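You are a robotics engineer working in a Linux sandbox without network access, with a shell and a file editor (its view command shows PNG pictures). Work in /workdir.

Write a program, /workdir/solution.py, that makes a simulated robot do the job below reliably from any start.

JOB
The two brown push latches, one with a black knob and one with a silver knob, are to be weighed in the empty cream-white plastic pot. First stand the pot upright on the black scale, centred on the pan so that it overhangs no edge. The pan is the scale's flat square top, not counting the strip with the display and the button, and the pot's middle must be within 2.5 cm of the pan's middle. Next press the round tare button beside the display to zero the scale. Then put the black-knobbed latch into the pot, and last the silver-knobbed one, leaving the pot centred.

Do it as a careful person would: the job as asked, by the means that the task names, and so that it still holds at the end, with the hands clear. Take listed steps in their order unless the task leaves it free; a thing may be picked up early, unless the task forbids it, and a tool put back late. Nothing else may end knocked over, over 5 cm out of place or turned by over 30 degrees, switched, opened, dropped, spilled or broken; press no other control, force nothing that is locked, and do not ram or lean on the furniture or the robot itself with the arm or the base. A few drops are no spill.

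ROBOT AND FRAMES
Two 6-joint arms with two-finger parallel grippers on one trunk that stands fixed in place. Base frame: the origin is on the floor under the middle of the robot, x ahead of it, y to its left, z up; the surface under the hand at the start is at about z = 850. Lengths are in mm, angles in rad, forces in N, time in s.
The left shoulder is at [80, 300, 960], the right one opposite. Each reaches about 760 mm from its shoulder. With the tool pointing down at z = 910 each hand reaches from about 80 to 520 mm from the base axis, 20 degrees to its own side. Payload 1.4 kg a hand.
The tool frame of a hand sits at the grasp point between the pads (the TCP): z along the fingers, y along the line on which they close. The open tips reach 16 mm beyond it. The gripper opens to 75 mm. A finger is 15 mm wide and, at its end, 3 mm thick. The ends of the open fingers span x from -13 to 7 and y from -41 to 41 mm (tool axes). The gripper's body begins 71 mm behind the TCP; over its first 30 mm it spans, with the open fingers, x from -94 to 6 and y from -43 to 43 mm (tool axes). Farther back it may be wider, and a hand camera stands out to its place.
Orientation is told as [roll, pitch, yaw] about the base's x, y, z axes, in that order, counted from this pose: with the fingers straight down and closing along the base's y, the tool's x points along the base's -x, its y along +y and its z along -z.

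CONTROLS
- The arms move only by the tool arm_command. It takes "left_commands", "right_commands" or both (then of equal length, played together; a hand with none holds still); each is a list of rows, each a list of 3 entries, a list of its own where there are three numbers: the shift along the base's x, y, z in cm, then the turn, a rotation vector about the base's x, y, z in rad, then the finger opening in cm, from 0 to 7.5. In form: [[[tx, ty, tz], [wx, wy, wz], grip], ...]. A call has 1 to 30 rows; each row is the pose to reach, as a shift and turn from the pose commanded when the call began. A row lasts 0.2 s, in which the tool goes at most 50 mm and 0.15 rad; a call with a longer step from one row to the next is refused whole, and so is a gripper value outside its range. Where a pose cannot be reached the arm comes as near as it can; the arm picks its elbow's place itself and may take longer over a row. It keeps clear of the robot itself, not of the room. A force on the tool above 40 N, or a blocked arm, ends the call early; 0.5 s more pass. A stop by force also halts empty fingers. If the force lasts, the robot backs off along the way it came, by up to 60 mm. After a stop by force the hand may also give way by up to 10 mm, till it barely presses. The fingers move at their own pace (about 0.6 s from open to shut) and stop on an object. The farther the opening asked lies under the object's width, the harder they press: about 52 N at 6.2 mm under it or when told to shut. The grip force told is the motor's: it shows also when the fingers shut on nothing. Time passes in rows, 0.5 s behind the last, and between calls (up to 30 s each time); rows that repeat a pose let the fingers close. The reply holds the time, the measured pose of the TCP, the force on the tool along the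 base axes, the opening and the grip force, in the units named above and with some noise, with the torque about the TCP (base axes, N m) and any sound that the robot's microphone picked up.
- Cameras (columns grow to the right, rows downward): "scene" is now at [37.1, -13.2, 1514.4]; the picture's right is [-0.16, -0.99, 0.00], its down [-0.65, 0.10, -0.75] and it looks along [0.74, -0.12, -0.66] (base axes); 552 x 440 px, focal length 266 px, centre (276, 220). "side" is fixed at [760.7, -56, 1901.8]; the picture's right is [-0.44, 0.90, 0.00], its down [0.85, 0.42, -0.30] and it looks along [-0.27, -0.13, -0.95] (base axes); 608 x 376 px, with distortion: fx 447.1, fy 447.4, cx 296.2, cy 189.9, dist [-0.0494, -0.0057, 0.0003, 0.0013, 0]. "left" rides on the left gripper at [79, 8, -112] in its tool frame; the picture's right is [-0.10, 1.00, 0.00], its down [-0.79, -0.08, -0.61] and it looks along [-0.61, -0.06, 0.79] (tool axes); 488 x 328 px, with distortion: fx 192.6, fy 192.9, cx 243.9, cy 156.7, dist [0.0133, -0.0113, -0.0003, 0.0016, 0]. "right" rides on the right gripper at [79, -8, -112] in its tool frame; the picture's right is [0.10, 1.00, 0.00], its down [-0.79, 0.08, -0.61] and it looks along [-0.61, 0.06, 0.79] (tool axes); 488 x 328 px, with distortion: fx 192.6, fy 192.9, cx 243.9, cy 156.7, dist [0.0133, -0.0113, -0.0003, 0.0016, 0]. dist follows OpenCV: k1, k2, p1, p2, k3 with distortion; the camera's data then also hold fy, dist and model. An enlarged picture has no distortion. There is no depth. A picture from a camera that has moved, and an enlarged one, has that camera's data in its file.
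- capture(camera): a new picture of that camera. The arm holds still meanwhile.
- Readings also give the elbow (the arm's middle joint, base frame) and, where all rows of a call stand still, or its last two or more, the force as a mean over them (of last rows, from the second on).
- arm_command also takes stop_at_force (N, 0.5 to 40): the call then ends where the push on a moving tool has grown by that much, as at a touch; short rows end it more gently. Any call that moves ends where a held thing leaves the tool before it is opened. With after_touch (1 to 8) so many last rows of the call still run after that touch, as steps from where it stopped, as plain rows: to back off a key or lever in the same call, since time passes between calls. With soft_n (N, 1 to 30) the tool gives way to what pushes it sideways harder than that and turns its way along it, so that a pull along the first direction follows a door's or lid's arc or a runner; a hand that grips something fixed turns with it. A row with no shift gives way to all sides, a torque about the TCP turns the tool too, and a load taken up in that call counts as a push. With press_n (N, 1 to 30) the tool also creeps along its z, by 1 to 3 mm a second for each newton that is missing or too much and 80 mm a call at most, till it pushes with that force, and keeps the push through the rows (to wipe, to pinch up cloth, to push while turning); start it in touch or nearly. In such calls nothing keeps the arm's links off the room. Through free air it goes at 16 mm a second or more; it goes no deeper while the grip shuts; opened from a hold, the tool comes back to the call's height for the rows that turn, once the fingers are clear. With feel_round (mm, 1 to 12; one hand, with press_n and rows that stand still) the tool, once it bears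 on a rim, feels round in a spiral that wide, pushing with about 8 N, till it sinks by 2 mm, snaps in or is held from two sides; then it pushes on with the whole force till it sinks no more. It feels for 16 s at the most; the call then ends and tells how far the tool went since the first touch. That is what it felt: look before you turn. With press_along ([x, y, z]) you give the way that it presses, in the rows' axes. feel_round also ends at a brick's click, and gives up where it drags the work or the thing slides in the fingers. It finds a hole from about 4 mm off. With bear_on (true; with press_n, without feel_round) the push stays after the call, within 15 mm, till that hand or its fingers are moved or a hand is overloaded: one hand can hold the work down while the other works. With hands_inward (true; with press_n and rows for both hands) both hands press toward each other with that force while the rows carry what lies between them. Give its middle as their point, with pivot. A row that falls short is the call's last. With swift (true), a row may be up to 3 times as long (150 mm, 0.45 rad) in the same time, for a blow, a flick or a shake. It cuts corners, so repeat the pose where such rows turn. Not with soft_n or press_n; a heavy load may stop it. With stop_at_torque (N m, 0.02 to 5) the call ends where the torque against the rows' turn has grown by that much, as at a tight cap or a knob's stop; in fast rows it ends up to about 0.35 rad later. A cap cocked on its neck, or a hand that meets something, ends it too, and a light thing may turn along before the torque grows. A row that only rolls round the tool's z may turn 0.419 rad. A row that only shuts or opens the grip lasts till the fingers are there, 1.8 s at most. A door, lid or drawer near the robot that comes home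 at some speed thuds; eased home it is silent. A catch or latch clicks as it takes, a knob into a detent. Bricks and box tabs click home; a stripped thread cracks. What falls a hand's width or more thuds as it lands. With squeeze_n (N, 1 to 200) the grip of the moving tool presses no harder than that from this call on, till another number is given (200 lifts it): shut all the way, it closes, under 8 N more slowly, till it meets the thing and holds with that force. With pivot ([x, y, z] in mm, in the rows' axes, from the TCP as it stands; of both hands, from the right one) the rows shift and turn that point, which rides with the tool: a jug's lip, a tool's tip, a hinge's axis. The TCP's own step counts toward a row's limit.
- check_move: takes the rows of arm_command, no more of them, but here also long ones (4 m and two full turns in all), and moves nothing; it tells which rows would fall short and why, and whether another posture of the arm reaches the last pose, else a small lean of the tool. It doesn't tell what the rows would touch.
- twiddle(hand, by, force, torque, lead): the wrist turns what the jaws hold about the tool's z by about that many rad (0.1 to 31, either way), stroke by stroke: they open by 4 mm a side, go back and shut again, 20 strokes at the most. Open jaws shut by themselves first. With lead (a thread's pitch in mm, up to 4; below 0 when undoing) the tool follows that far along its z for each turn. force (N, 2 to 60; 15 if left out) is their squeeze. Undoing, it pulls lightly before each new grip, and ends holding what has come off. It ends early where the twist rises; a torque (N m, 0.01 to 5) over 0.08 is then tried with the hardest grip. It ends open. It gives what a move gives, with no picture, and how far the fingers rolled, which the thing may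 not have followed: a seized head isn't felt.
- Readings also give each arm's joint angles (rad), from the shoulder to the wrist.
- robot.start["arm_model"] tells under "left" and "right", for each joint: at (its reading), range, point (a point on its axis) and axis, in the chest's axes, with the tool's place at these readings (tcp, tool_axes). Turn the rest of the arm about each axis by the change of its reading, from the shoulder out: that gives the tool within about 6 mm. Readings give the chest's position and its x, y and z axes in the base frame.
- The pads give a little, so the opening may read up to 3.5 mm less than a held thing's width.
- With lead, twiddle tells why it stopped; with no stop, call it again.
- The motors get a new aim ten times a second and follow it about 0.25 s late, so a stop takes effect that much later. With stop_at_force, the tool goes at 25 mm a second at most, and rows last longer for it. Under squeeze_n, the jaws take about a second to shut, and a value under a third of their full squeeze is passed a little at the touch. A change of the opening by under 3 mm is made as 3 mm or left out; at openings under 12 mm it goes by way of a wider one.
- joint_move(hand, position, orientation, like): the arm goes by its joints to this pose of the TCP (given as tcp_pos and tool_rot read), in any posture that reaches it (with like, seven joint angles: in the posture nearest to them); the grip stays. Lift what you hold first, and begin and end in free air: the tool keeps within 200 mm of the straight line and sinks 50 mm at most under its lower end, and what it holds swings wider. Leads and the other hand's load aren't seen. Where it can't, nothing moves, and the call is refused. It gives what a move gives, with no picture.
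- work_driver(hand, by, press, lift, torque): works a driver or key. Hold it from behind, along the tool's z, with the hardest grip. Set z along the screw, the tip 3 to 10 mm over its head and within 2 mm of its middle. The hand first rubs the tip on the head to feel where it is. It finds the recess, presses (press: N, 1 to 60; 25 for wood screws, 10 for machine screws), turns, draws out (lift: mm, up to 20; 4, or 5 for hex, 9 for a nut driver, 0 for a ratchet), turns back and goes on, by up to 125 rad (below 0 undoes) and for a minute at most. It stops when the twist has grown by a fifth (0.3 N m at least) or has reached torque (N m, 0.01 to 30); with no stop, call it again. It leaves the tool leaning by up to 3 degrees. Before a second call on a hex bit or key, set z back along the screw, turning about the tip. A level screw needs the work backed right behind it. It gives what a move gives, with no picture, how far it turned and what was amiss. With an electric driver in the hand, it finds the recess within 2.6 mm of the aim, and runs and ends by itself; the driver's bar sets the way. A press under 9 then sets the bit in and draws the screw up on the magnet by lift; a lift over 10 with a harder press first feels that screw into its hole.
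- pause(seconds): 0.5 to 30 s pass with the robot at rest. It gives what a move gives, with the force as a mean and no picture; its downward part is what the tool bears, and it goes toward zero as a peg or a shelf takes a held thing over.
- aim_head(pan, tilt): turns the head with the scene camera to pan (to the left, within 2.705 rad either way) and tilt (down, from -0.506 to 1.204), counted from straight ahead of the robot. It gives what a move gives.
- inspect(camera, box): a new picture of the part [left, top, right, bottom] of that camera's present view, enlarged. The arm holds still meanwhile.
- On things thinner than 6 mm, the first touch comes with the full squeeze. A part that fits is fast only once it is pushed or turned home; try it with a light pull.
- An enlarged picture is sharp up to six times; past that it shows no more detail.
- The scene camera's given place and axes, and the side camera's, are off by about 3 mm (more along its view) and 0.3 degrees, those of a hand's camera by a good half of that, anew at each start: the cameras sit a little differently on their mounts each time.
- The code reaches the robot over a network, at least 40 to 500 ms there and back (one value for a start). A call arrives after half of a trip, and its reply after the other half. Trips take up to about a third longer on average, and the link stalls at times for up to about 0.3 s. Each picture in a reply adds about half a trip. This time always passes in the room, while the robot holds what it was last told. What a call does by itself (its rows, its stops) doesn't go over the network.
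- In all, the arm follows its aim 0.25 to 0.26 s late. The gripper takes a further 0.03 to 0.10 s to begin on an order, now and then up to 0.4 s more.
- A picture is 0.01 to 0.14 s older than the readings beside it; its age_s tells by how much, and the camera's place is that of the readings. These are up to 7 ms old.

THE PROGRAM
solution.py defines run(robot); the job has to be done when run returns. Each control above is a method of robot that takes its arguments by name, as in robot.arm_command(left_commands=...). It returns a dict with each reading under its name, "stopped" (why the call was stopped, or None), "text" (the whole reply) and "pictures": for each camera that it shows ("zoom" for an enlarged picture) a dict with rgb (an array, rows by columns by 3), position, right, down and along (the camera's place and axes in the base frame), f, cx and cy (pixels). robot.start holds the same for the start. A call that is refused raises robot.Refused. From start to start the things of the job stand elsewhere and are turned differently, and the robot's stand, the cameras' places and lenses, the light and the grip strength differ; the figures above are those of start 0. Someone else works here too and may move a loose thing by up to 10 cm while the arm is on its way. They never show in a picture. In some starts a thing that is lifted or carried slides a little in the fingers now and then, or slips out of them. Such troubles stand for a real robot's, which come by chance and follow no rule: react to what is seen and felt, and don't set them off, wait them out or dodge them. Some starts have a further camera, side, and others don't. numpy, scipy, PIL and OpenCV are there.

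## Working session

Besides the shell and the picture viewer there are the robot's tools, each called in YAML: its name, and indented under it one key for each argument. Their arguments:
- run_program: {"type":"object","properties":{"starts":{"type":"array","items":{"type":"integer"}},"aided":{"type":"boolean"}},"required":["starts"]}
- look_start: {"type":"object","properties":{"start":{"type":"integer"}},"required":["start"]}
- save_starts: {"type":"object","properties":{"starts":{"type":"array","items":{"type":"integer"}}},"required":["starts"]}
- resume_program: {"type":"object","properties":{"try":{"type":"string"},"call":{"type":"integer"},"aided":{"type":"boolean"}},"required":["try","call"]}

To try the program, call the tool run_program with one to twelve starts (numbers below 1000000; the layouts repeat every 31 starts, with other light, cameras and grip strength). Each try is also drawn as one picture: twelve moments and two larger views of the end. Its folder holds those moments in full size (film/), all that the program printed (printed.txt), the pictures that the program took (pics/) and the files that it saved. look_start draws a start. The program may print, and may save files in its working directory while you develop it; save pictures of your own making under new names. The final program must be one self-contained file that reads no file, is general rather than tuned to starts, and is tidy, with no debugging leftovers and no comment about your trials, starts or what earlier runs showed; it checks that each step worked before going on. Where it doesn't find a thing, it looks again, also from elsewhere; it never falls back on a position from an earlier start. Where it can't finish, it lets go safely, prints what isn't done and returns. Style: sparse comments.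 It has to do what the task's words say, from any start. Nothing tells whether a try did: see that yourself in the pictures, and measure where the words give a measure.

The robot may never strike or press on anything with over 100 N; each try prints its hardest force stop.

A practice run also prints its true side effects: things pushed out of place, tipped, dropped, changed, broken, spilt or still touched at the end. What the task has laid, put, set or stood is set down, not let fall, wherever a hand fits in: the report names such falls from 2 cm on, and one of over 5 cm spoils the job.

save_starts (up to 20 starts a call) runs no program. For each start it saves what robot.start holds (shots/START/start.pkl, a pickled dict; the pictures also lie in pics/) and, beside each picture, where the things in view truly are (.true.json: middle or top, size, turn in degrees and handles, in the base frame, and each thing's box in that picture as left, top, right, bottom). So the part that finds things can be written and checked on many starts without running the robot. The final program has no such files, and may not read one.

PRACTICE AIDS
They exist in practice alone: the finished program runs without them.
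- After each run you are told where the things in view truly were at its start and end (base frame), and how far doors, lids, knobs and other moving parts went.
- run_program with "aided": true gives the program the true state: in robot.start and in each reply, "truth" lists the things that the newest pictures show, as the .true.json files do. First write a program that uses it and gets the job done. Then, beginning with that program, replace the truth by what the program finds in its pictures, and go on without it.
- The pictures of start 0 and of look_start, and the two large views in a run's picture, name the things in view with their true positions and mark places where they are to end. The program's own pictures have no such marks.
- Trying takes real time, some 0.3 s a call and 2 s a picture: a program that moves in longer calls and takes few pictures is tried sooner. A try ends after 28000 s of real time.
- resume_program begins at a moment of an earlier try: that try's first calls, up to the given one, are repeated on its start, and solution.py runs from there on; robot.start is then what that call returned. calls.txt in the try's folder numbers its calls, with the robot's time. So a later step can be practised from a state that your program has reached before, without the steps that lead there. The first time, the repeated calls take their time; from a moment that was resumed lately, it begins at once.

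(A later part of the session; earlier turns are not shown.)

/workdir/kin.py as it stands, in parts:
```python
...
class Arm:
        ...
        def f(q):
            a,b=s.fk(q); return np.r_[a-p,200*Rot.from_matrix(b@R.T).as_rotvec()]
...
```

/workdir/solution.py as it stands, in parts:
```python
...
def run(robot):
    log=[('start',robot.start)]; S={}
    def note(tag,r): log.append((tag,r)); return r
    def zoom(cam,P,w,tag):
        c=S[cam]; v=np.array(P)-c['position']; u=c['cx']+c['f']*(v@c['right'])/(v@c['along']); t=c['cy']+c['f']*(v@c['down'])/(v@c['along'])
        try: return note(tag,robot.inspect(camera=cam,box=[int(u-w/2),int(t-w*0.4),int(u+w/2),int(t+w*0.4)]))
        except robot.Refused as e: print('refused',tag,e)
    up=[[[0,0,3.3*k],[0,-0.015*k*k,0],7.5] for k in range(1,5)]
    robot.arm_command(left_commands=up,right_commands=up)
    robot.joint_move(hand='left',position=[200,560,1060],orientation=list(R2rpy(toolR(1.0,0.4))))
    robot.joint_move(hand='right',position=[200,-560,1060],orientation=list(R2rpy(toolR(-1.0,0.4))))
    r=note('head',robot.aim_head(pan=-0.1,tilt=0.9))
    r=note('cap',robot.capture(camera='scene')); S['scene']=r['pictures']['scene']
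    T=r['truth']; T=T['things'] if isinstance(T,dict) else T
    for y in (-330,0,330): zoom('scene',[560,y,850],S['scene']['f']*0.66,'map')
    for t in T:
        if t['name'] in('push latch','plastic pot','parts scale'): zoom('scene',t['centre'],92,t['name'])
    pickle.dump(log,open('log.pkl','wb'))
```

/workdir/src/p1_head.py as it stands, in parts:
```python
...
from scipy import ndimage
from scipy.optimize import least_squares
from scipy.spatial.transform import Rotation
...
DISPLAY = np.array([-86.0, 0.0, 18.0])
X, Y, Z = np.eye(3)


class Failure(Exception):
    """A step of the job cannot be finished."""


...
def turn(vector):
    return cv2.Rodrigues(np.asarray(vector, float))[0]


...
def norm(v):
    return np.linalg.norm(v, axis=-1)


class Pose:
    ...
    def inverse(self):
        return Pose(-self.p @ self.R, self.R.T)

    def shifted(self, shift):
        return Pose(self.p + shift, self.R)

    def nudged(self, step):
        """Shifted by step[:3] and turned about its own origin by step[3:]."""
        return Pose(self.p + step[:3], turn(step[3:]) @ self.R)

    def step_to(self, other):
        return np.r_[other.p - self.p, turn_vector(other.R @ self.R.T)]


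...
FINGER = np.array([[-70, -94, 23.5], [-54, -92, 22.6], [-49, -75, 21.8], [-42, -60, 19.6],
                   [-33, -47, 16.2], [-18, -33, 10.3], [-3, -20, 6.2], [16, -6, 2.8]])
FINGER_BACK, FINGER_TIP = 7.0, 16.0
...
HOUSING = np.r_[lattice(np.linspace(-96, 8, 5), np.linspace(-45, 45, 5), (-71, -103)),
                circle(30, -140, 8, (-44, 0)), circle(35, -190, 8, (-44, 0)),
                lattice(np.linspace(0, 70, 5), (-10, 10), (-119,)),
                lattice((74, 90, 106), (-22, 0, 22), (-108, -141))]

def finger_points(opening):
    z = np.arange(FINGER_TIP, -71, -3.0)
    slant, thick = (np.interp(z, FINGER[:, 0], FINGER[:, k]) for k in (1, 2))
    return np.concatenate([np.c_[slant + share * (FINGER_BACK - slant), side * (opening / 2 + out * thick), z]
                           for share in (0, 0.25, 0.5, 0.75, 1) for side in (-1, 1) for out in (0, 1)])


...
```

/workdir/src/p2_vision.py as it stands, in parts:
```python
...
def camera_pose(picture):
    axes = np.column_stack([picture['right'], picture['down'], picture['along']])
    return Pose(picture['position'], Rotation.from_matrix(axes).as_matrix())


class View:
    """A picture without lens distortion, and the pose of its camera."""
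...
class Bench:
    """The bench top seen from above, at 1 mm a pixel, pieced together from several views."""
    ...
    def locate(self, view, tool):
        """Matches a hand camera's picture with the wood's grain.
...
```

```bash
cd /workdir; python -c "
import pickle,numpy as np
np.set_printoptions(suppress=True,precision=3,linewidth=200)
d=pickle.load(open('shots/0/start.pkl','rb'))
for k,v in d['arm_model']['right'].items(): print(k,np.array(v))
print([k for k in d]); print(d['right_joint angles'],d['right_tcp_pos'],d['right_tool_rot'],type(d['right_opening']))
L=pickle.load(open('runs/004_start1/log.pkl','rb'))
for t,r in L[:12]: print(t,[k for k in r], r.get('stopped'))
print([r['text'] for t,r in L if t=='go'][0])
print({k:(v if k!='rgb' else v.shape) for k,v in d['pictures']['right'].items()})
"; cat ins0.py | head -40; ls runs/005*/; cat runs/005_start1/printed.txt | head -40
```

```text
at [ 0.005  0.466  0.     1.63   1.057  1.576 -0.004]
range [[-2.583  3.019]
 [-1.536  2.059]
 [ 0.     0.   ]
 [ 0.035  3.054]
 [-1.536  1.536]
 [ 0.035  3.107]
 [-2.059  2.059]]
point [[  60.  -300.   -40.9]
 [  80.  -299.9    0. ]
 [  80.  -299.9    0. ]
 [ 198.6 -299.3  235.8]
 [ 440.7 -298.1  164.9]
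 [ 479.4 -297.9   90.5]
 [ 439.5 -298.3   55.6]]
axis [[ 0.     0.     1.   ]
 [-0.005  1.     0.   ]
 [ 0.     0.     0.   ]
 [-0.005  1.     0.   ]
 [-0.005  1.     0.   ]
 [-1.    -0.005  0.011]
 [-0.011 -0.005 -1.   ]]
slides [False False False False False False False]
tcp [ 394.1 -299.3  -74.9]
tool_axes [[-1.    -0.009  0.011]
 [-0.009  1.    -0.005]
 [-0.011 -0.005 -1.   ]]
['stopped', 'text', 't', 'left_tcp_pos', 'left_tool_rot', 'left_wrist_force', 'left_ft_torque', 'left_opening', 'left_grasp_force', 'left_joint angles', 'left_elbow', 'right_tcp_pos', 'right_tool_rot', 'right_wrist_force', 'right_ft_torque', 'right_opening', 'right_grasp_force', 'right_joint angles', 'right_elbow', 'chest position', 'chest axes', 'head pan, tilt', 'pictures', 'arm_model']
[0.005, 0.466, 0.0, 1.63, 1.056, 1.576, -0.003] [394.1, -299.3, 885.1] [-0.005, 0.011, 0.009] <class 'float'>
start ['stopped', 'text', 't', 'left_tcp_pos', 'left_tool_rot', 'left_wrist_force', 'left_ft_torque', 'left_opening', 'left_grasp_force', 'left_joint angles', 'left_elbow', 'right_tcp_pos', 'right_tool_rot', 'right_wrist_force', 'right_ft_torque', 'right_opening', 'right_grasp_force', 'right_joint angles', 'right_elbow', 'chest position', 'chest axes', 'head pan, tilt', 'truth', 'pictures', 'arm_model'] None
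up ['stopped', 'text', 't', 'left_tcp_pos', 'left_tool_rot', 'left_wrist_force', 'left_ft_torque', 'left_opening', 'left_grasp_force', 'left_joint angles', 'left_elbow', 'right_tcp_pos', 'right_tool_rot', 'right_wrist_force', 'right_ft_torque', 'right_opening', 'right_grasp_force', 'right_joint angles', 'right_elbow', "left joints allow a turn about the tool's z of", "right joints allow a turn about the tool's z of", 'chest position', 'chest axes', 'head pan, tilt', 'truth', 'pictures'] None
go ['stopped', 'text', 't', 'left_tcp_pos', 'left_tool_rot', 'left_wrist_force', 'left_ft_torque', 'left_opening', 'left_grasp_force', 'left_joint angles', 'left_elbow', 'right_tcp_pos', 'right_tool_rot', 'right_wrist_force', 'right_ft_torque', 'right_opening', 'right_grasp_force', 'right_joint angles', 'right_elbow', "left joints allow a turn about the tool's z of", 'chest position', 'chest axes', 'head pan, tilt', 'truth', 'pictures'] None
go ['stopped', 'text', 't', 'left_tcp_pos', 'left_tool_rot', 'left_wrist_force', 'left_ft_torque', 'left_opening', 'left_grasp_force', 'left_joint angles', 'left_elbow', 'right_tcp_pos', 'right_tool_rot', 'right_wrist_force', 'right_ft_torque', 'right_opening', 'right_grasp_force', 'right_joint angles', 'right_elbow', "right joints allow a turn about the tool's z of", 'chest position', 'chest axes', 'head pan, tilt', 'truth', 'pictures'] None
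head ['stopped', 'text', 't', 'left_tcp_pos', 'left_tool_rot', 'left_wrist_force', 'left_ft_torque', 'left_opening', 'left_grasp_force', 'left_joint angles', 'left_elbow', 'right_tcp_pos', 'right_tool_rot', 'right_wrist_force', 'right_ft_torque', 'right_opening', 'right_grasp_force', 'right_joint angles', 'right_elbow', 'chest position', 'chest axes', 'head pan, tilt', 'truth', 'pictures'] None
cap ['stopped', 'text', 'taken', 'truth', 'pictures'] None
map ['stopped', 'text', '3.23 times; it has an f, cx and cy of its own', 'truth', 'pictures'] None
map ['stopped', 'text', '3.23 times; it has an f, cx and cy of its own', 'truth', 'pictures'] None
map ['stopped', 'text', '3.23 times; it has an f, cx and cy of its own', 'truth', 'pictures'] None
go ['stopped', 'text', 't', 'left_tcp_pos', 'left_tool_rot', 'left_wrist_force', 'left_ft_torque', 'left_opening', 'left_grasp_force', 'left_joint angles', 'left_elbow', 'right_tcp_pos', 'right_tool_rot', 'right_wrist_force', 'right_ft_torque', 'right_opening', 'right_grasp_force', 'right_joint angles', 'right_elbow', "left joints allow a turn about the tool's z of", 'chest position', 'chest axes', 'head pan, tilt', 'truth', 'pictures'] None
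go ['stopped', 'text', 't', 'left_tcp_pos', 'left_tool_rot', 'left_wrist_force', 'left_ft_torque', 'left_opening', 'left_grasp_force', 'left_joint angles', 'left_elbow', 'right_tcp_pos', 'right_tool_rot', 'right_wrist_force', 'right_ft_torque', 'right_opening', 'right_grasp_force', 'right_joint angles', 'right_elbow', "left joints allow a turn about the tool's z of", 'chest position', 'chest axes', 'head pan, tilt', 'truth', 'pictures'] None
hand_left ['stopped', 'text', 'taken', 'truth', 'pictures'] None
t: 4.0
left_tcp_pos: [196.8, 555.4, 1062.4]
left_tool_rot: [0.001, -0.407, 0.989]
left_wrist_force: [-0.4, -5.1, -4.0]
left_ft_torque: [0.03, 0.0, -0.05]
left_opening: 75.1
left_grasp_force: 0.0
left_joint angles: [-1.086, -0.094, 0.0, 1.592, 1.237, 1.536, -0.087]
left_elbow: [57.9, 296.0, 1223.0]
right_tcp_pos: [398.9, -304.3, 1020.0]
right_tool_rot: [-0.007, -0.393, -0.002]
right_wrist_force: [-0.7, 0.6, -1.8]
right_ft_torque: [-0.01, 0.0, -0.04]
right_opening: 75.1
right_grasp_force: 0.1
right_joint angles: [-0.01, 0.068, 0.0, 1.602, 1.079, 1.574, -0.007]
right_elbow: [98.0, -300.0, 1223.0]
left joints allow a turn about the tool's z of: [2.094, -2.269]
chest position: [0.1, -0.3, 960.1]
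chest axes: [[1.0, 0.0, 0.0], [0.0, 1.0, 0.0], [0.0, 0.0, 1.0]]
head pan, tilt: [0.267, 0.864]
{'position': array([ 316.5, -307. ,  998.2]), 'right': array([-0.105,  0.995, -0.003]), 'down': array([0.793, 0.086, 0.603]), 'along': array([ 0.6  ,  0.061, -0.797]), 'f': 192.6, 'cx': 243.9, 'cy': 156.7, 'fy': 192.9, 'dist': array([ 0.013, -0.011, -0.   ,  0.002,  0.   ]), 'model': 'radial', 'age_s': 0.02, 'rgb': (328, 488, 3)}
import numpy as np
from kin import *
def hand_pts(op):
    P=[]
    for z in np.arange(14,-72,-2.):
        x0=np.interp(z,[-54,-49,-42,-33,-18,-3,14],[-92,-75,-60,-47,-33,-20,-6]); t=np.interp(z,[-60,-50,-40,-20,-10,14],[23.5,22,19,11,7.5,3])
        for x in np.linspace(x0,7,6):
            for s in(-1,1): P.append([x,s*(op/2+t),z])
    for x in(-96,-50,8):
        for y in(-43,0,43): P.append([x,y,-72])
    return np.array(P)
def latch_pts():
    P=[[x,y,z] for x in np.linspace(-31,31,9) for y in(-17,17) for z in(0,15)]+[[40,y,z] for y in(-7.5,7.5) for z in(4,12)]
    P+=[[-6+13*np.cos(a),13*np.sin(a),z] for a in np.arange(0,6.28,0.5) for z in(15,30)]
    return np.array(P,float)
def best(Lt,ct,op,th,m=4):
    R=toolR(0,np.radians(th)); H=hand_pts(op+7)@R.T; L=Lt@R.T; c=R@ct; A=np.r_[H,L]; out=(-1e9,)
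    for dx in np.arange(-40,40,1.):
      for dy in (-6,-3,0,3,6):
        bad=np.hypot(A[:,0]+dx,A[:,1]+dy)>45-m; z=max(100+m*0.5-A[bad,2].min(),5-L[:,2].min())
        out=max(out,(-(z+L[:,2].min()-5),z+c[2]-5-10,dx,z))
    return '%3.0f/%3.0f'%(-out[0],out[1])
def inhand(Rl,g,th1):
    R=toolR(0,np.radians(th1)); tip=np.array([[-6,0,14],[7,0,14]])@R.T
    p=np.array(g,float); p[:2]-=(R@[0,0,7])[:2]; p[2]-=tip[:,2].min()
    return (latch_pts()@Rl.T-p)@R,(Rl@[0,0,10]-p)@R
ths=(20,25,30,35,40,45,50,55,60,65,70)
print(' '*28,'   '.join('%5d'%t for t in ths))
for name,Rl,g,op,t1s in(('knob across',rv([0,0,np.pi/2]),[0,-6,17],26,(0,25,45)),('knob along',rv([0,0,np.pi]),[6,0,17],26,(-15,0,25)),('body mid',rv([0,0,np.pi]),[0,0,3],34,(-15,0,25)),('body end',rv([0,0,np.pi]),[20,0,3],34,(-20,-10,0,15,30)),('body bolt end',np.eye(3),[20,0,3],34,(-20,0,15))):
    for t1 in t1s:
        Lt,ct=inhand(Rl,g,t1); print('%-22s%5d '%(name,t1),' '.join(best(Lt,ct,op,t) for t in ths))
runs/005_start1/:
calls.txt
film
film.png
log.pkl
pics
printed.txt
solution.py

runs/005_start9/:
calls.txt
film
film.png
log.pkl
pics
printed.txt
solution.py
```

```bash
cd /workdir; cat > src/p3_arm.py <<'E'


# ---------------------------------------------------------------- the arms

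def tool_axes(heading, pitch, roll=0.0):
    """Fingers down, leant by pitch toward the heading, then rolled."""
    return turn(Z * heading) @ turn(-Y * pitch) @ turn(Z * roll) @ FINGERS_DOWN


def read_pose(reply, name):
    return Pose(reply[name + '_tcp_pos'], Rotation.from_euler('xyz', reply[name + '_tool_rot']).as_matrix() @ FINGERS_DOWN)


Posture = namedtuple('Posture', 'p R jacobian joints')


class Chain:
    """An arm's kinematics, with a running estimate of how the true hand differs from the readings."""
    # Spread of: joint offsets, sag of the three lifting joints, offsets in the tool's and the base's axes.
    ERROR_SPREAD = np.r_[[0.01] * 3, [0.04] * 3, [0.008] * 3, [2] * 3, [0.004] * 3, [5] * 3, [0.005] * 3]
    LOCAL_SPREAD = np.r_[[1.5] * 3, [0.008] * 3]

    def __init__(self, start, name):
        model = {key: np.array(value, float) for key, value in start['arm_model'][name].items()}
        chest = Pose(start['chest position'], np.array(start['chest axes']).T)
        self.used = norm(model['axis']) > 0.5
        self.at, self.points = model['at'][self.used], chest(model['point'][self.used])
        self.axes = model['axis'][self.used] @ chest.R.T / norm(model['axis'][self.used])[:, None]
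        self.low, self.high = model['range'][self.used].T
        self.tool = chest @ Pose(model['tcp'], Rotation.from_matrix(model['tool_axes'].T).as_matrix())
        self.fixes, self.weights, self.local = [], np.zeros(len(self.ERROR_SPREAD)), None

    def read(self, q):
        """The postures that the readings would tell at these rows of joint angles."""
        R, shift, joints, axes = np.tile(np.eye(3), (len(q), 1, 1)), 0, [], []
        for point, axis, angle in zip(self.points, self.axes, (q - self.at).T):
            joints.append(R @ point + shift)
            axes.append(R @ axis)
            R = R @ Rotation.from_rotvec(np.outer(angle, axis)).as_matrix()
            shift = joints[-1] - R @ point
        p, joints, axes = R @ self.tool.p + shift, np.array(joints), np.array(axes)
        jacobian = np.concatenate([np.cross(axes, p - joints), axes], -1).transpose(1, 2, 0)
        return Posture(p, R @ self.tool.R, jacobian, joints.swapaxes(0, 1))

    @staticmethod
    def error_basis(posture):
        lever = posture.jacobian[:, 2:3, 1:4] / 400
        in_tool = np.zeros_like(posture.jacobian)
        in_tool[:, :3, :3] = in_tool[:, 3:, 3:] = posture.R
        return np.concatenate([posture.jacobian, posture.jacobian[..., 1:4] * lever, in_tool,
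                               np.broadcast_to(np.eye(6), in_tool.shape)], -1)

    def likeness(self, q):
        return np.exp(-(norm(q[:, None] - [fix[0] for fix in self.fixes]) / 0.6) ** 2)

    def true(self, q):
        posture = self.read(q)
        if not self.fixes:
            return posture
        error = self.error_basis(posture) @ self.weights + self.likeness(q) @ self.local
        return posture._replace(p=posture.p + error[:, :3], R=Rotation.from_rotvec(error[:, 3:]).as_matrix() @ posture.R)

    def learn(self, q, true_pose, covariance):
        """Takes in one measured hand pose; the newest counts most."""
        self.fixes.append((q, self.pose(q, self.read).step_to(true_pose), covariance))
        angles, errors, noise = (np.array(column) for column in zip(*self.fixes))
        basis = self.error_basis(self.read(angles)).reshape(-1, len(self.weights))
        age = np.diag([0.5] * (len(angles) - 1) + [0.05])
        spread = ((basis * self.ERROR_SPREAD ** 2) @ basis.T + block_diag(*noise)
                  + np.kron(self.likeness(angles) + age, np.diag(self.LOCAL_SPREAD ** 2)))
        pull = np.linalg.solve(spread, errors.ravel())
        self.weights = self.ERROR_SPREAD ** 2 * (pull @ basis)
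        self.local = pull.reshape(-1, 6) * self.LOCAL_SPREAD ** 2

    def pose(self, q, model=None):
        posture = (model or self.true)(q[None])
        return Pose(posture.p[0], posture.R[0])

    def solve(self, poses, firmness=200.0):
        """Joint angles for each true pose, and by how much they miss; firmness weighs the turn."""
        p, R = np.array([pose.p for pose in poses]), np.array([pose.R for pose in poses])
        q = np.tile([0, 0.6, 1.4, 0.6, np.pi / 2, 0], (len(p), 1))
        q[:, 0] = np.arctan2(*(p - self.points[0]).T[1::-1])
        low, high = self.low + 0.04, self.high - 0.04
        low[2] = STRAIGHTEST_ELBOW
        weight = np.r_[1, 1, 1, [firmness] * 3]
        for _ in range(16):
            posture = self.true(q)
            miss = np.c_[p - posture.p, Rotation.from_matrix(R @ posture.R.swapaxes(1, 2)).as_rotvec()] * weight
            free = np.ones_like(q)
            for _ in range(2):
                slopes = (posture.jacobian * weight[:, None] * free[:, None]).swapaxes(1, 2)
                step = np.linalg.solve(slopes @ slopes.swapaxes(1, 2) + 20 * np.eye(6), slopes @ miss[..., None])[..., 0]
                free = free * ~(((q <= low) & (step < 0)) | ((q >= high) & (step > 0)))
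            q = np.clip(q + step / np.maximum(np.abs(step).max(1, keepdims=True) / 0.5, 1), low, high)
        return q, norm(miss)

    def strain(self, poses):
        """How awkward each pose is; infinite where it is out of reach."""
        q, miss = self.solve(poses)
        room = np.minimum(q - self.low, self.high - q)
        cost = (40 * np.maximum(0.25 - room, 0) ** 2).sum(1) + 12 * np.maximum(0.9 - q[:, 2], 0) ** 2
        return np.where(miss < 1, cost + 0.5 * (q[:, 4] - np.pi / 2) ** 2 + 0.1 * q[:, 5] ** 2, np.inf)


class Arm:
    """One arm and its hand. Poses are true ones, in the frame of the bench's map."""

    def __init__(self, robot, name):
        self.robot, self.name, self.chain = robot, name, Chain(robot.start, name)
        self.mount = read_pose(robot.start, name).inverse() @ camera_pose(robot.start['pictures'][name])
        self.grip, self.load = FULL_OPENING, np.zeros((0, 3))
        self.note(robot.start)
        self.home = None

    def note(self, reply):
        self.reply, self.opening = reply, reply[self.name + '_opening']
        self.q = np.array(reply[self.name + '_joint angles'])[self.chain.used]

    @property
    def pose(self):
        return self.chain.pose(self.q)

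    def send(self, steps, **options):
        """Runs rows of shift and turn; tells whether they ran to their end."""
        rows = [[(step[:3] / 10).tolist(), step[3:].tolist(), self.grip / 10] for step in steps]
        try:
            self.note(self.robot.arm_command(**{self.name + '_commands': rows}, **options))
        except self.robot.Refused as refusal:
            raise Setback(f'a move was refused: {refusal}')
        return not self.reply['stopped']

    def follow(self, q, pace=40, **options):
        """Goes through the rows of joint angles, by pace mm a row at most."""
        posture = self.chain.read(np.r_[self.q[None], q])
        poses = [Pose(p, R) for p, R in zip(posture.p, posture.R)]
        aims = [poses[0]]
        for before, after in zip(poses, poses[1:]):
            step = before.step_to(after)
            count = int(max(norm(step[:3]) / pace, norm(step[3:]) / min(0.12, pace / 200))) + 1
            aims += [before.nudged(step * k / count) for k in range(1, count + 1)]
        for k in range(0, len(aims) - 1, 28):
            steps = [aims[k].step_to(aim) for aim in aims[k + 1:k + 29]]
            if not self.send(steps + steps[-1:], **options):
                return False
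        return True

    def swing(self, q, pace=40):
        """Goes there by the joints."""
        span = self.pose.step_to(self.chain.pose(q))
        count = int(max(1.3 * norm(span[:3]) / pace, 1.2 * np.abs(q - self.q).max() / min(0.12, pace / 200))) + 1
        if not self.follow(np.linspace(self.q, q, count + 1)[1:], pace):
            raise Setback(f'the {self.name} arm was stopped on its way')

    def go(self, pose, pace=12, **options):
        """Goes there in a straight line; tells whether nothing stopped it."""
        return self.follow(self.chain.solve([pose], 60)[0], pace, **options)

    def settle(self, pose, tolerance=1.2):
        """Goes there, and makes up for what the soft joints fall short."""
        aim = self.chain.pose(self.chain.solve([pose], 60)[0][0])
        for _ in range(5):
            step = self.pose.step_to(aim)
            if norm(step[:3]) < tolerance and norm(step[3:]) < 0.015:
                break
            if not self.go(aim):
                raise Setback(f'the {self.name} hand met something')

    def set_grip(self, opening, **options):
        self.grip = float(np.clip(opening, 0, FULL_OPENING))
        self.send([np.zeros(6)] * 3, **options)

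    def look(self, bench):
        """A picture from the hand, which also corrects the hand's pose where the bench's grain shows."""
        view = View(self.robot.capture(camera=self.name)['pictures'][self.name], self.pose @ self.mount)
        fix = bench.locate(view, self.pose)
        if fix:
            self.chain.learn(self.q, self.pose.nudged(fix[0]), fix[1])
            view.pose = self.pose @ self.mount
        return view

    def body(self, q):
        """Points of the hand, its load and the forearm at each row of joint angles."""
        posture = self.chain.true(q)
        hand = np.r_[hand_points(self.opening, 9), self.load] @ posture.R.swapaxes(1, 2) + posture.p[:, None]
        share = np.linspace(0, 1, 8)[:, None]
        forearm = posture.joints[:, 2:3] * share + posture.joints[:, 3:4] * (1 - share) - 38 * Z
        return np.concatenate([hand, forearm], 1)

    def travel(self, goal, room, pace=40, margin=18):
        """Goes to a pose by the shortest way that keeps clear of everything in the room."""
        start, end = self.pose, self.chain.solve([goal], 60)[0][0]
        lifts = (35, 70, 110, 150, 200)
        ups, downs = ([None, *self.chain.solve([pose.shifted(Z * lift) for lift in lifts], 25)[0]]
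                      for pose in (start, goal))

        def cost(way):
            legs = [np.linspace(a, b, 14) for a, b in zip([self.q, *way], way)]
            gaps = room.clearance(self.body(np.concatenate(legs))).min(1)
            track = self.chain.true(np.concatenate(legs)).p
            wanted = np.minimum(margin, np.minimum(gaps[0] + 0.3 * norm(track - track[0]),
                                                   gaps[-1] + 0.3 * norm(track - track[-1])) - 1)
            return 200 * max((wanted - gaps).max(), 0) + norm(np.diff(track, axis=0)).sum() + 40 * len(way)

        ways = [[q for q in (up, down, end) if q is not None] for up in ups for down in downs]
        for q in min(ways, key=cost):
            self.swing(q, pace)
E
python - <<'E'
s=open('/workdir/src/p1_head.py').read()
s=s.replace("from scipy.optimize import least_squares","from scipy.linalg import block_diag\nfrom scipy.optimize import least_squares")
s=s.replace('''X, Y, Z = np.eye(3)
''','''X, Y, Z = np.eye(3)
FINGERS_DOWN = np.diag([-1.0, 1.0, -1.0])
FULL_OPENING, STRAIGHTEST_ELBOW = 75.0, 0.5
''')
s=s.replace('''class Failure(Exception):
    """A step of the job cannot be finished."""''','''class Setback(Exception):
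    """An attempt has not worked."""''')
a=s.index("def finger_points")
s=s[:a]+'''def finger_points(opening, spacing=3.0):
    z = np.arange(FINGER_TIP, -71, -spacing)
    slant, thick = (np.interp(z, FINGER[:, 0], FINGER[:, k]) for k in (1, 2))
    return np.concatenate([np.c_[slant + share * (FINGER_BACK - slant), side * (opening / 2 + out * thick), z]
                           for share in (0, 0.25, 0.5, 0.75, 1) for side in (-1, 1) for out in (0, 1)])


def hand_points(opening, spacing=3.0):
    return np.r_[finger_points(opening, spacing), HOUSING]
'''
open('/workdir/src/p1_head.py','w').write(s)
E
cat > t5.py <<'E'
import pickle,time
exec(open('src/p1_head.py').read()+open('src/p2_vision.py').read()+open('src/p3_arm.py').read())
np.set_printoptions(suppress=True,linewidth=220,precision=2)
d=pickle.load(open('shots/0/start.pkl','rb'))
C=Chain(d,'right'); rng=np.random.default_rng(0)
q=rng.uniform([-1.2,-.5,.55,-1.4,.3,-2],[1.4,1.5,2.4,1.48,2.8,2],(3000,6)); P=C.read(q); ok=(P.p[:,2]>850)&(P.p[:,2]<1150)&(P.p[:,0]>200)&(P.R[:,2,2]<-0.2)
poses=[Pose(p,R) for p,R in zip(P.p[ok],P.R[ok])]; t=time.time(); qq,m=C.solve(poses); print(len(poses),time.time()-t,(m<1).mean(),(np.abs(qq-q[ok]).max(1)<0.02).mean()); print(q[ok][m>1][:10])
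t=time.time(); C.solve(poses[:1]); print(time.time()-t)
# calibration replay
for s in (1,4,9):
  L=pickle.load(open(f'runs/004_start{s}/log.pkl','rb')); B=Bench([View(r['pictures']['zoom']) for t,r in L if t=='map'])
  class Rb: start=L[0][1]
  A={h:Arm(Rb,h) for h in('left','right')}
  for t,r in L:
    if t in('go','start'): prev=r
    for h in(['left','right'] if t=='start' else [t[5:]] if t.startswith('hand_') else []):
        a=A[h]; a.note(prev); t0=time.time(); v=View(r['pictures'][h],a.pose@a.mount); f=B.locate(v,a.pose)
        if f: 
            before=a.pose; a.chain.learn(a.q,a.pose.nudged(f[0]),f[1]); res=a.pose.step_to(before.nudged(f[0]))
            print(s,h,a.pose.p.round(),'pitch %.0f'%np.degrees(np.arccos(-a.pose.R[2,2])),f[0][:3],np.degrees(f[0][3:]),'sd',np.sqrt(np.diag(f[1]))*[1,1,1,57,57,57],'res',res[:3],'%.1fs'%(time.time()-t0))
        else: print(s,h,a.pose.p.round(),'pitch %.0f'%np.degrees(np.arccos(-a.pose.R[2,2])),'none')
E
python t5.py
```

```text
539 0.03821992874145508 0.9981447124304267 0.9981447124304267
[[-0.59  0.54  2.38  1.27  1.01  1.75]]
0.003944873809814453
1 left [301. 295. 892.] pitch 3 [-2.3  -3.53  0.96] [-1.31 -3.66 -0.81] sd [0.86 1.27 1.36 0.22 0.74 0.26] res [-0.67 -0.23 -1.36] 0.2s
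1 right [ 394. -305.  888.] pitch 1 [-3.53 -1.45  2.7 ] [ 0.67 -0.26  2.35] sd [0.15 0.32 0.28 0.1  0.11 0.06] res [-0.02 -0.03  0.01] 0.7s
1 left [ 396.  299. 1014.] pitch 21 [-3.41  2.53 -1.35] [-0.03 -1.15  0.44] sd [0.92 1.35 0.74 0.32 0.35 0.16] res [-0.93  0.78 -0.44] 0.4s
1 left [ 494.  292. 1007.] pitch 32 [-1.67  0.77 -2.97] [ 0.02 -0.33 -0.19] sd [0.82 1.98 1.51 0.3  0.31 0.31] res [-0.24  0.37 -1.08] 0.3s
1 left [ 511.   46. 1014.] pitch 54 [-1.72 -0.39 -1.73] [ 0.27 -0.37  0.18] sd [1.18 1.37 0.9  0.19 0.22 0.22] res [-0.59 -0.35 -0.33] 0.3s
1 right [ 397. -300.  963.] pitch 6 [ 0.07 -0.06  0.99] [ 0.03 -0.08 -0.07] sd [0.28 0.53 0.44 0.12 0.16 0.06] res [-0.01 -0.02  0.11] 0.7s
1 right [ 400. -301.  962.] pitch 6 [ 0.53 -0.68  0.15] [-0.14  0.08  0.2 ] sd [0.23 0.6  0.67 0.15 0.12 0.1 ] res [ 0.01 -0.05  0.05] 0.6s
1 right [ 395. -298.  965.] pitch 6 [-0.18  3.05 -0.73] [-0.01 -0.21  0.39] sd [0.23 0.63 0.61 0.16 0.12 0.1 ] res [-0.01  0.15 -0.08] 0.6s
1 right [ 426. -140.  939.] pitch 20 [-0.6  -2.49 -0.15] [-0.24  0.13 -0.09] sd [0.2  0.45 0.31 0.11 0.11 0.07] res [-0.03 -0.17  0.03] 0.6s
1 right [ 554. -164.  925.] pitch 19 [-0.73  1.31 -2.3 ] [-0.04  0.14  0.33] sd [0.19 0.43 0.32 0.12 0.11 0.08] res [-0.    0.06 -0.06] 0.6s
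1 right [ 534.   44. 1005.] pitch 51 [-0.48 -2.6  -3.68] [-0.56  0.02  0.01] sd [0.8  0.96 0.6  0.16 0.16 0.17] res [-0.05 -0.29 -0.19] 0.3s
1 right [532.  44. 925.] pitch 51 [ 0.67 -2.16  0.3 ] [ 0.11 -0.05 -0.02] sd [1.27 1.31 0.52 0.25 0.16 0.35] res [ 0.49 -0.78 -0.14] 0.2s
4 left [306. 300. 886.] pitch 2 [0.41 0.33 1.36] [-0.77 -1.93 -0.07] sd [0.68 2.44 1.08 0.37 0.48 0.39] res [-0.11  0.88 -0.34] 0.2s
4 right [ 400. -307.  886.] pitch 1 [ 2.21 -4.41  1.31] [ 1.04 -0.84  0.91] sd [0.24 0.45 0.46 0.17 0.19 0.09] res [-0.02 -0.09  0.02] 0.5s
4 left [ 400.  302. 1014.] pitch 19 [-1.45  1.81  0.01] [-0.02 -0.17  0.06] sd [0.7  1.46 0.7  0.29 0.28 0.14] res [-0.22  0.4  -0.09] 0.4s
4 left [ 423.  200. 1001.] pitch 30 [-0.16  0.25 -1.07] [ 0.36  0.13 -0.09] sd [0.61 1.08 0.5  0.2  0.23 0.12] res [ 0.   -0.11 -0.07] 0.4s
4 left [ 529.    0. 1014.] pitch 53 [ 1.76  0.91 -3.42] [ 0.49 -0.08 -0.04] sd [1.41 1.54 1.28 0.24 0.29 0.26] res [ 0.24  0.3  -0.35] 0.3s
4 right [ 402. -304.  963.] pitch 6 [-0.87 -0.2  -0.17] [-0.05  0.04 -0.15] sd [0.38 0.59 0.73 0.2  0.19 0.09] res [-0.07 -0.06 -0.02] 0.6s
4 right [ 403. -304.  961.] pitch 6 [ 0.89 -1.5   0.56] [ 0.07  0.02 -0.  ] sd [0.24 0.61 0.82 0.19 0.13 0.1 ] res [ 0.01 -0.13  0.13] 0.5s
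4 right [ 401. -302.  963.] pitch 6 [0.28 1.87 0.25] [-0.07 -0.01  0.34] sd [0.24 0.62 0.76 0.16 0.15 0.1 ] res [0.   0.11 0.07] 0.5s
4 right [ 501. -174.  937.] pitch 21 [ 0.47 -1.16 -0.33] [-0.17  0.15  0.07] sd [0.55 0.75 0.99 0.16 0.2  0.17] res [ 0.03 -0.12 -0.03] 0.4s
4 right [ 550. -329.  936.] pitch 21 [ 1.02  2.55 -0.92] [ 0.2  -0.01  0.22] sd [0.3  0.65 0.5  0.14 0.14 0.13] res [ 0.05  0.22 -0.05] 0.6s
4 right [ 550.   -6. 1007.] pitch 52 [ 1.24 -1.75 -3.35] [-0.49  0.1  -0.06] sd [1.27 2.65 1.49 0.27 0.27 0.43] res [ 0.38 -0.32 -0.59] 0.3s
4 right [551.  -4. 928.] pitch 52 [ 0.83  0.21 -1.18] [-0.03 -0.03  0.09] sd [2.32 2.34 1.5  0.27 0.28 0.63] res [ 0.67 -0.24 -0.5 ] 0.2s
9 left [305. 300. 886.] pitch 1 [-3.77 -2.65  2.75] [ 1.01  0.88 -3.38] sd [4.44 5.59 4.98 0.93 0.72 1.02] res [-1.47 -2.25  1.71] 0.2s
9 right [ 393. -295.  884.] pitch 3 [-6.24  2.59 -0.87] [1.18 3.17 1.06] sd [0.71 1.08 1.14 0.26 0.2  0.21] res [-0.    0.05  0.07] 0.4s
9 left [ 395.  297. 1011.] pitch 16 [-3.19 -2.55 -0.38] [0.29 0.59 0.81] sd [0.79 1.83 1.17 0.36 0.32 0.22] res [-0.02 -0.31 -0.21] 0.4s
9 left [442. 239. 996.] pitch 27 [-1.42  1.32 -0.77] [0.23 0.14 0.25] sd [0.59 1.5  0.91 0.28 0.22 0.19] res [-0.17  0.14 -0.02] 0.4s
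9 left [ 509.    1. 1002.] pitch 50 [-1.46  2.47 -2.67] [ 0.7  -0.21  0.12] sd [1.12 1.28 0.88 0.2  0.23 0.21] res [-0.42  0.15 -0.21] 0.3s
9 right [ 393. -298.  959.] pitch 3 [-1.82 -0.65  0.09] [-0.07  0.24 -0.2 ] sd [0.77 1.15 1.61 0.33 0.31 0.22] res [-0.16 -0.17  0.22] 0.4s
9 right [ 393. -298.  957.] pitch 2 [ 0.59 -0.37 -0.62] [0.13 0.59 0.37] sd [0.33 0.76 1.32 0.23 0.19 0.14] res [ 0.   -0.11  0.11] 0.5s
9 right [ 392. -296.  958.] pitch 3 [-0.17  2.55 -0.18] [-0.13  0.06  0.19] sd [0.36 0.81 1.14 0.2  0.17 0.15] res [-0.01  0.2   0.04] 0.5s
9 right [ 446. -157.  930.] pitch 17 [ 0.16 -4.59 -0.49] [-0.47  0.17 -0.12] sd [0.44 0.71 0.92 0.16 0.18 0.17] res [-0.03 -0.49 -0.11] 0.5s
9 right [ 509. -263.  929.] pitch 16 [-2.53  1.24  0.03] [0.08 0.12 0.2 ] sd [0.24 0.48 0.5  0.13 0.14 0.1 ] res [-0.22  0.07  0.13] 0.6s
9 right [532.  -8. 990.] pitch 48 [ 1.29 -3.78 -2.6 ] [-0.28 -0.08 -0.14] sd [0.88 1.58 0.81 0.23 0.2  0.31] res [ 0.26 -1.03 -0.25] 0.3s
9 right [530. -10. 910.] pitch 48 [ 2.1  -3.78 -0.88] [-0.14 -0.28  0.62] sd [2.39 1.6  0.95 0.43 0.24 0.6 ] res [ 1.54 -1.61 -0.71] 0.3s
```

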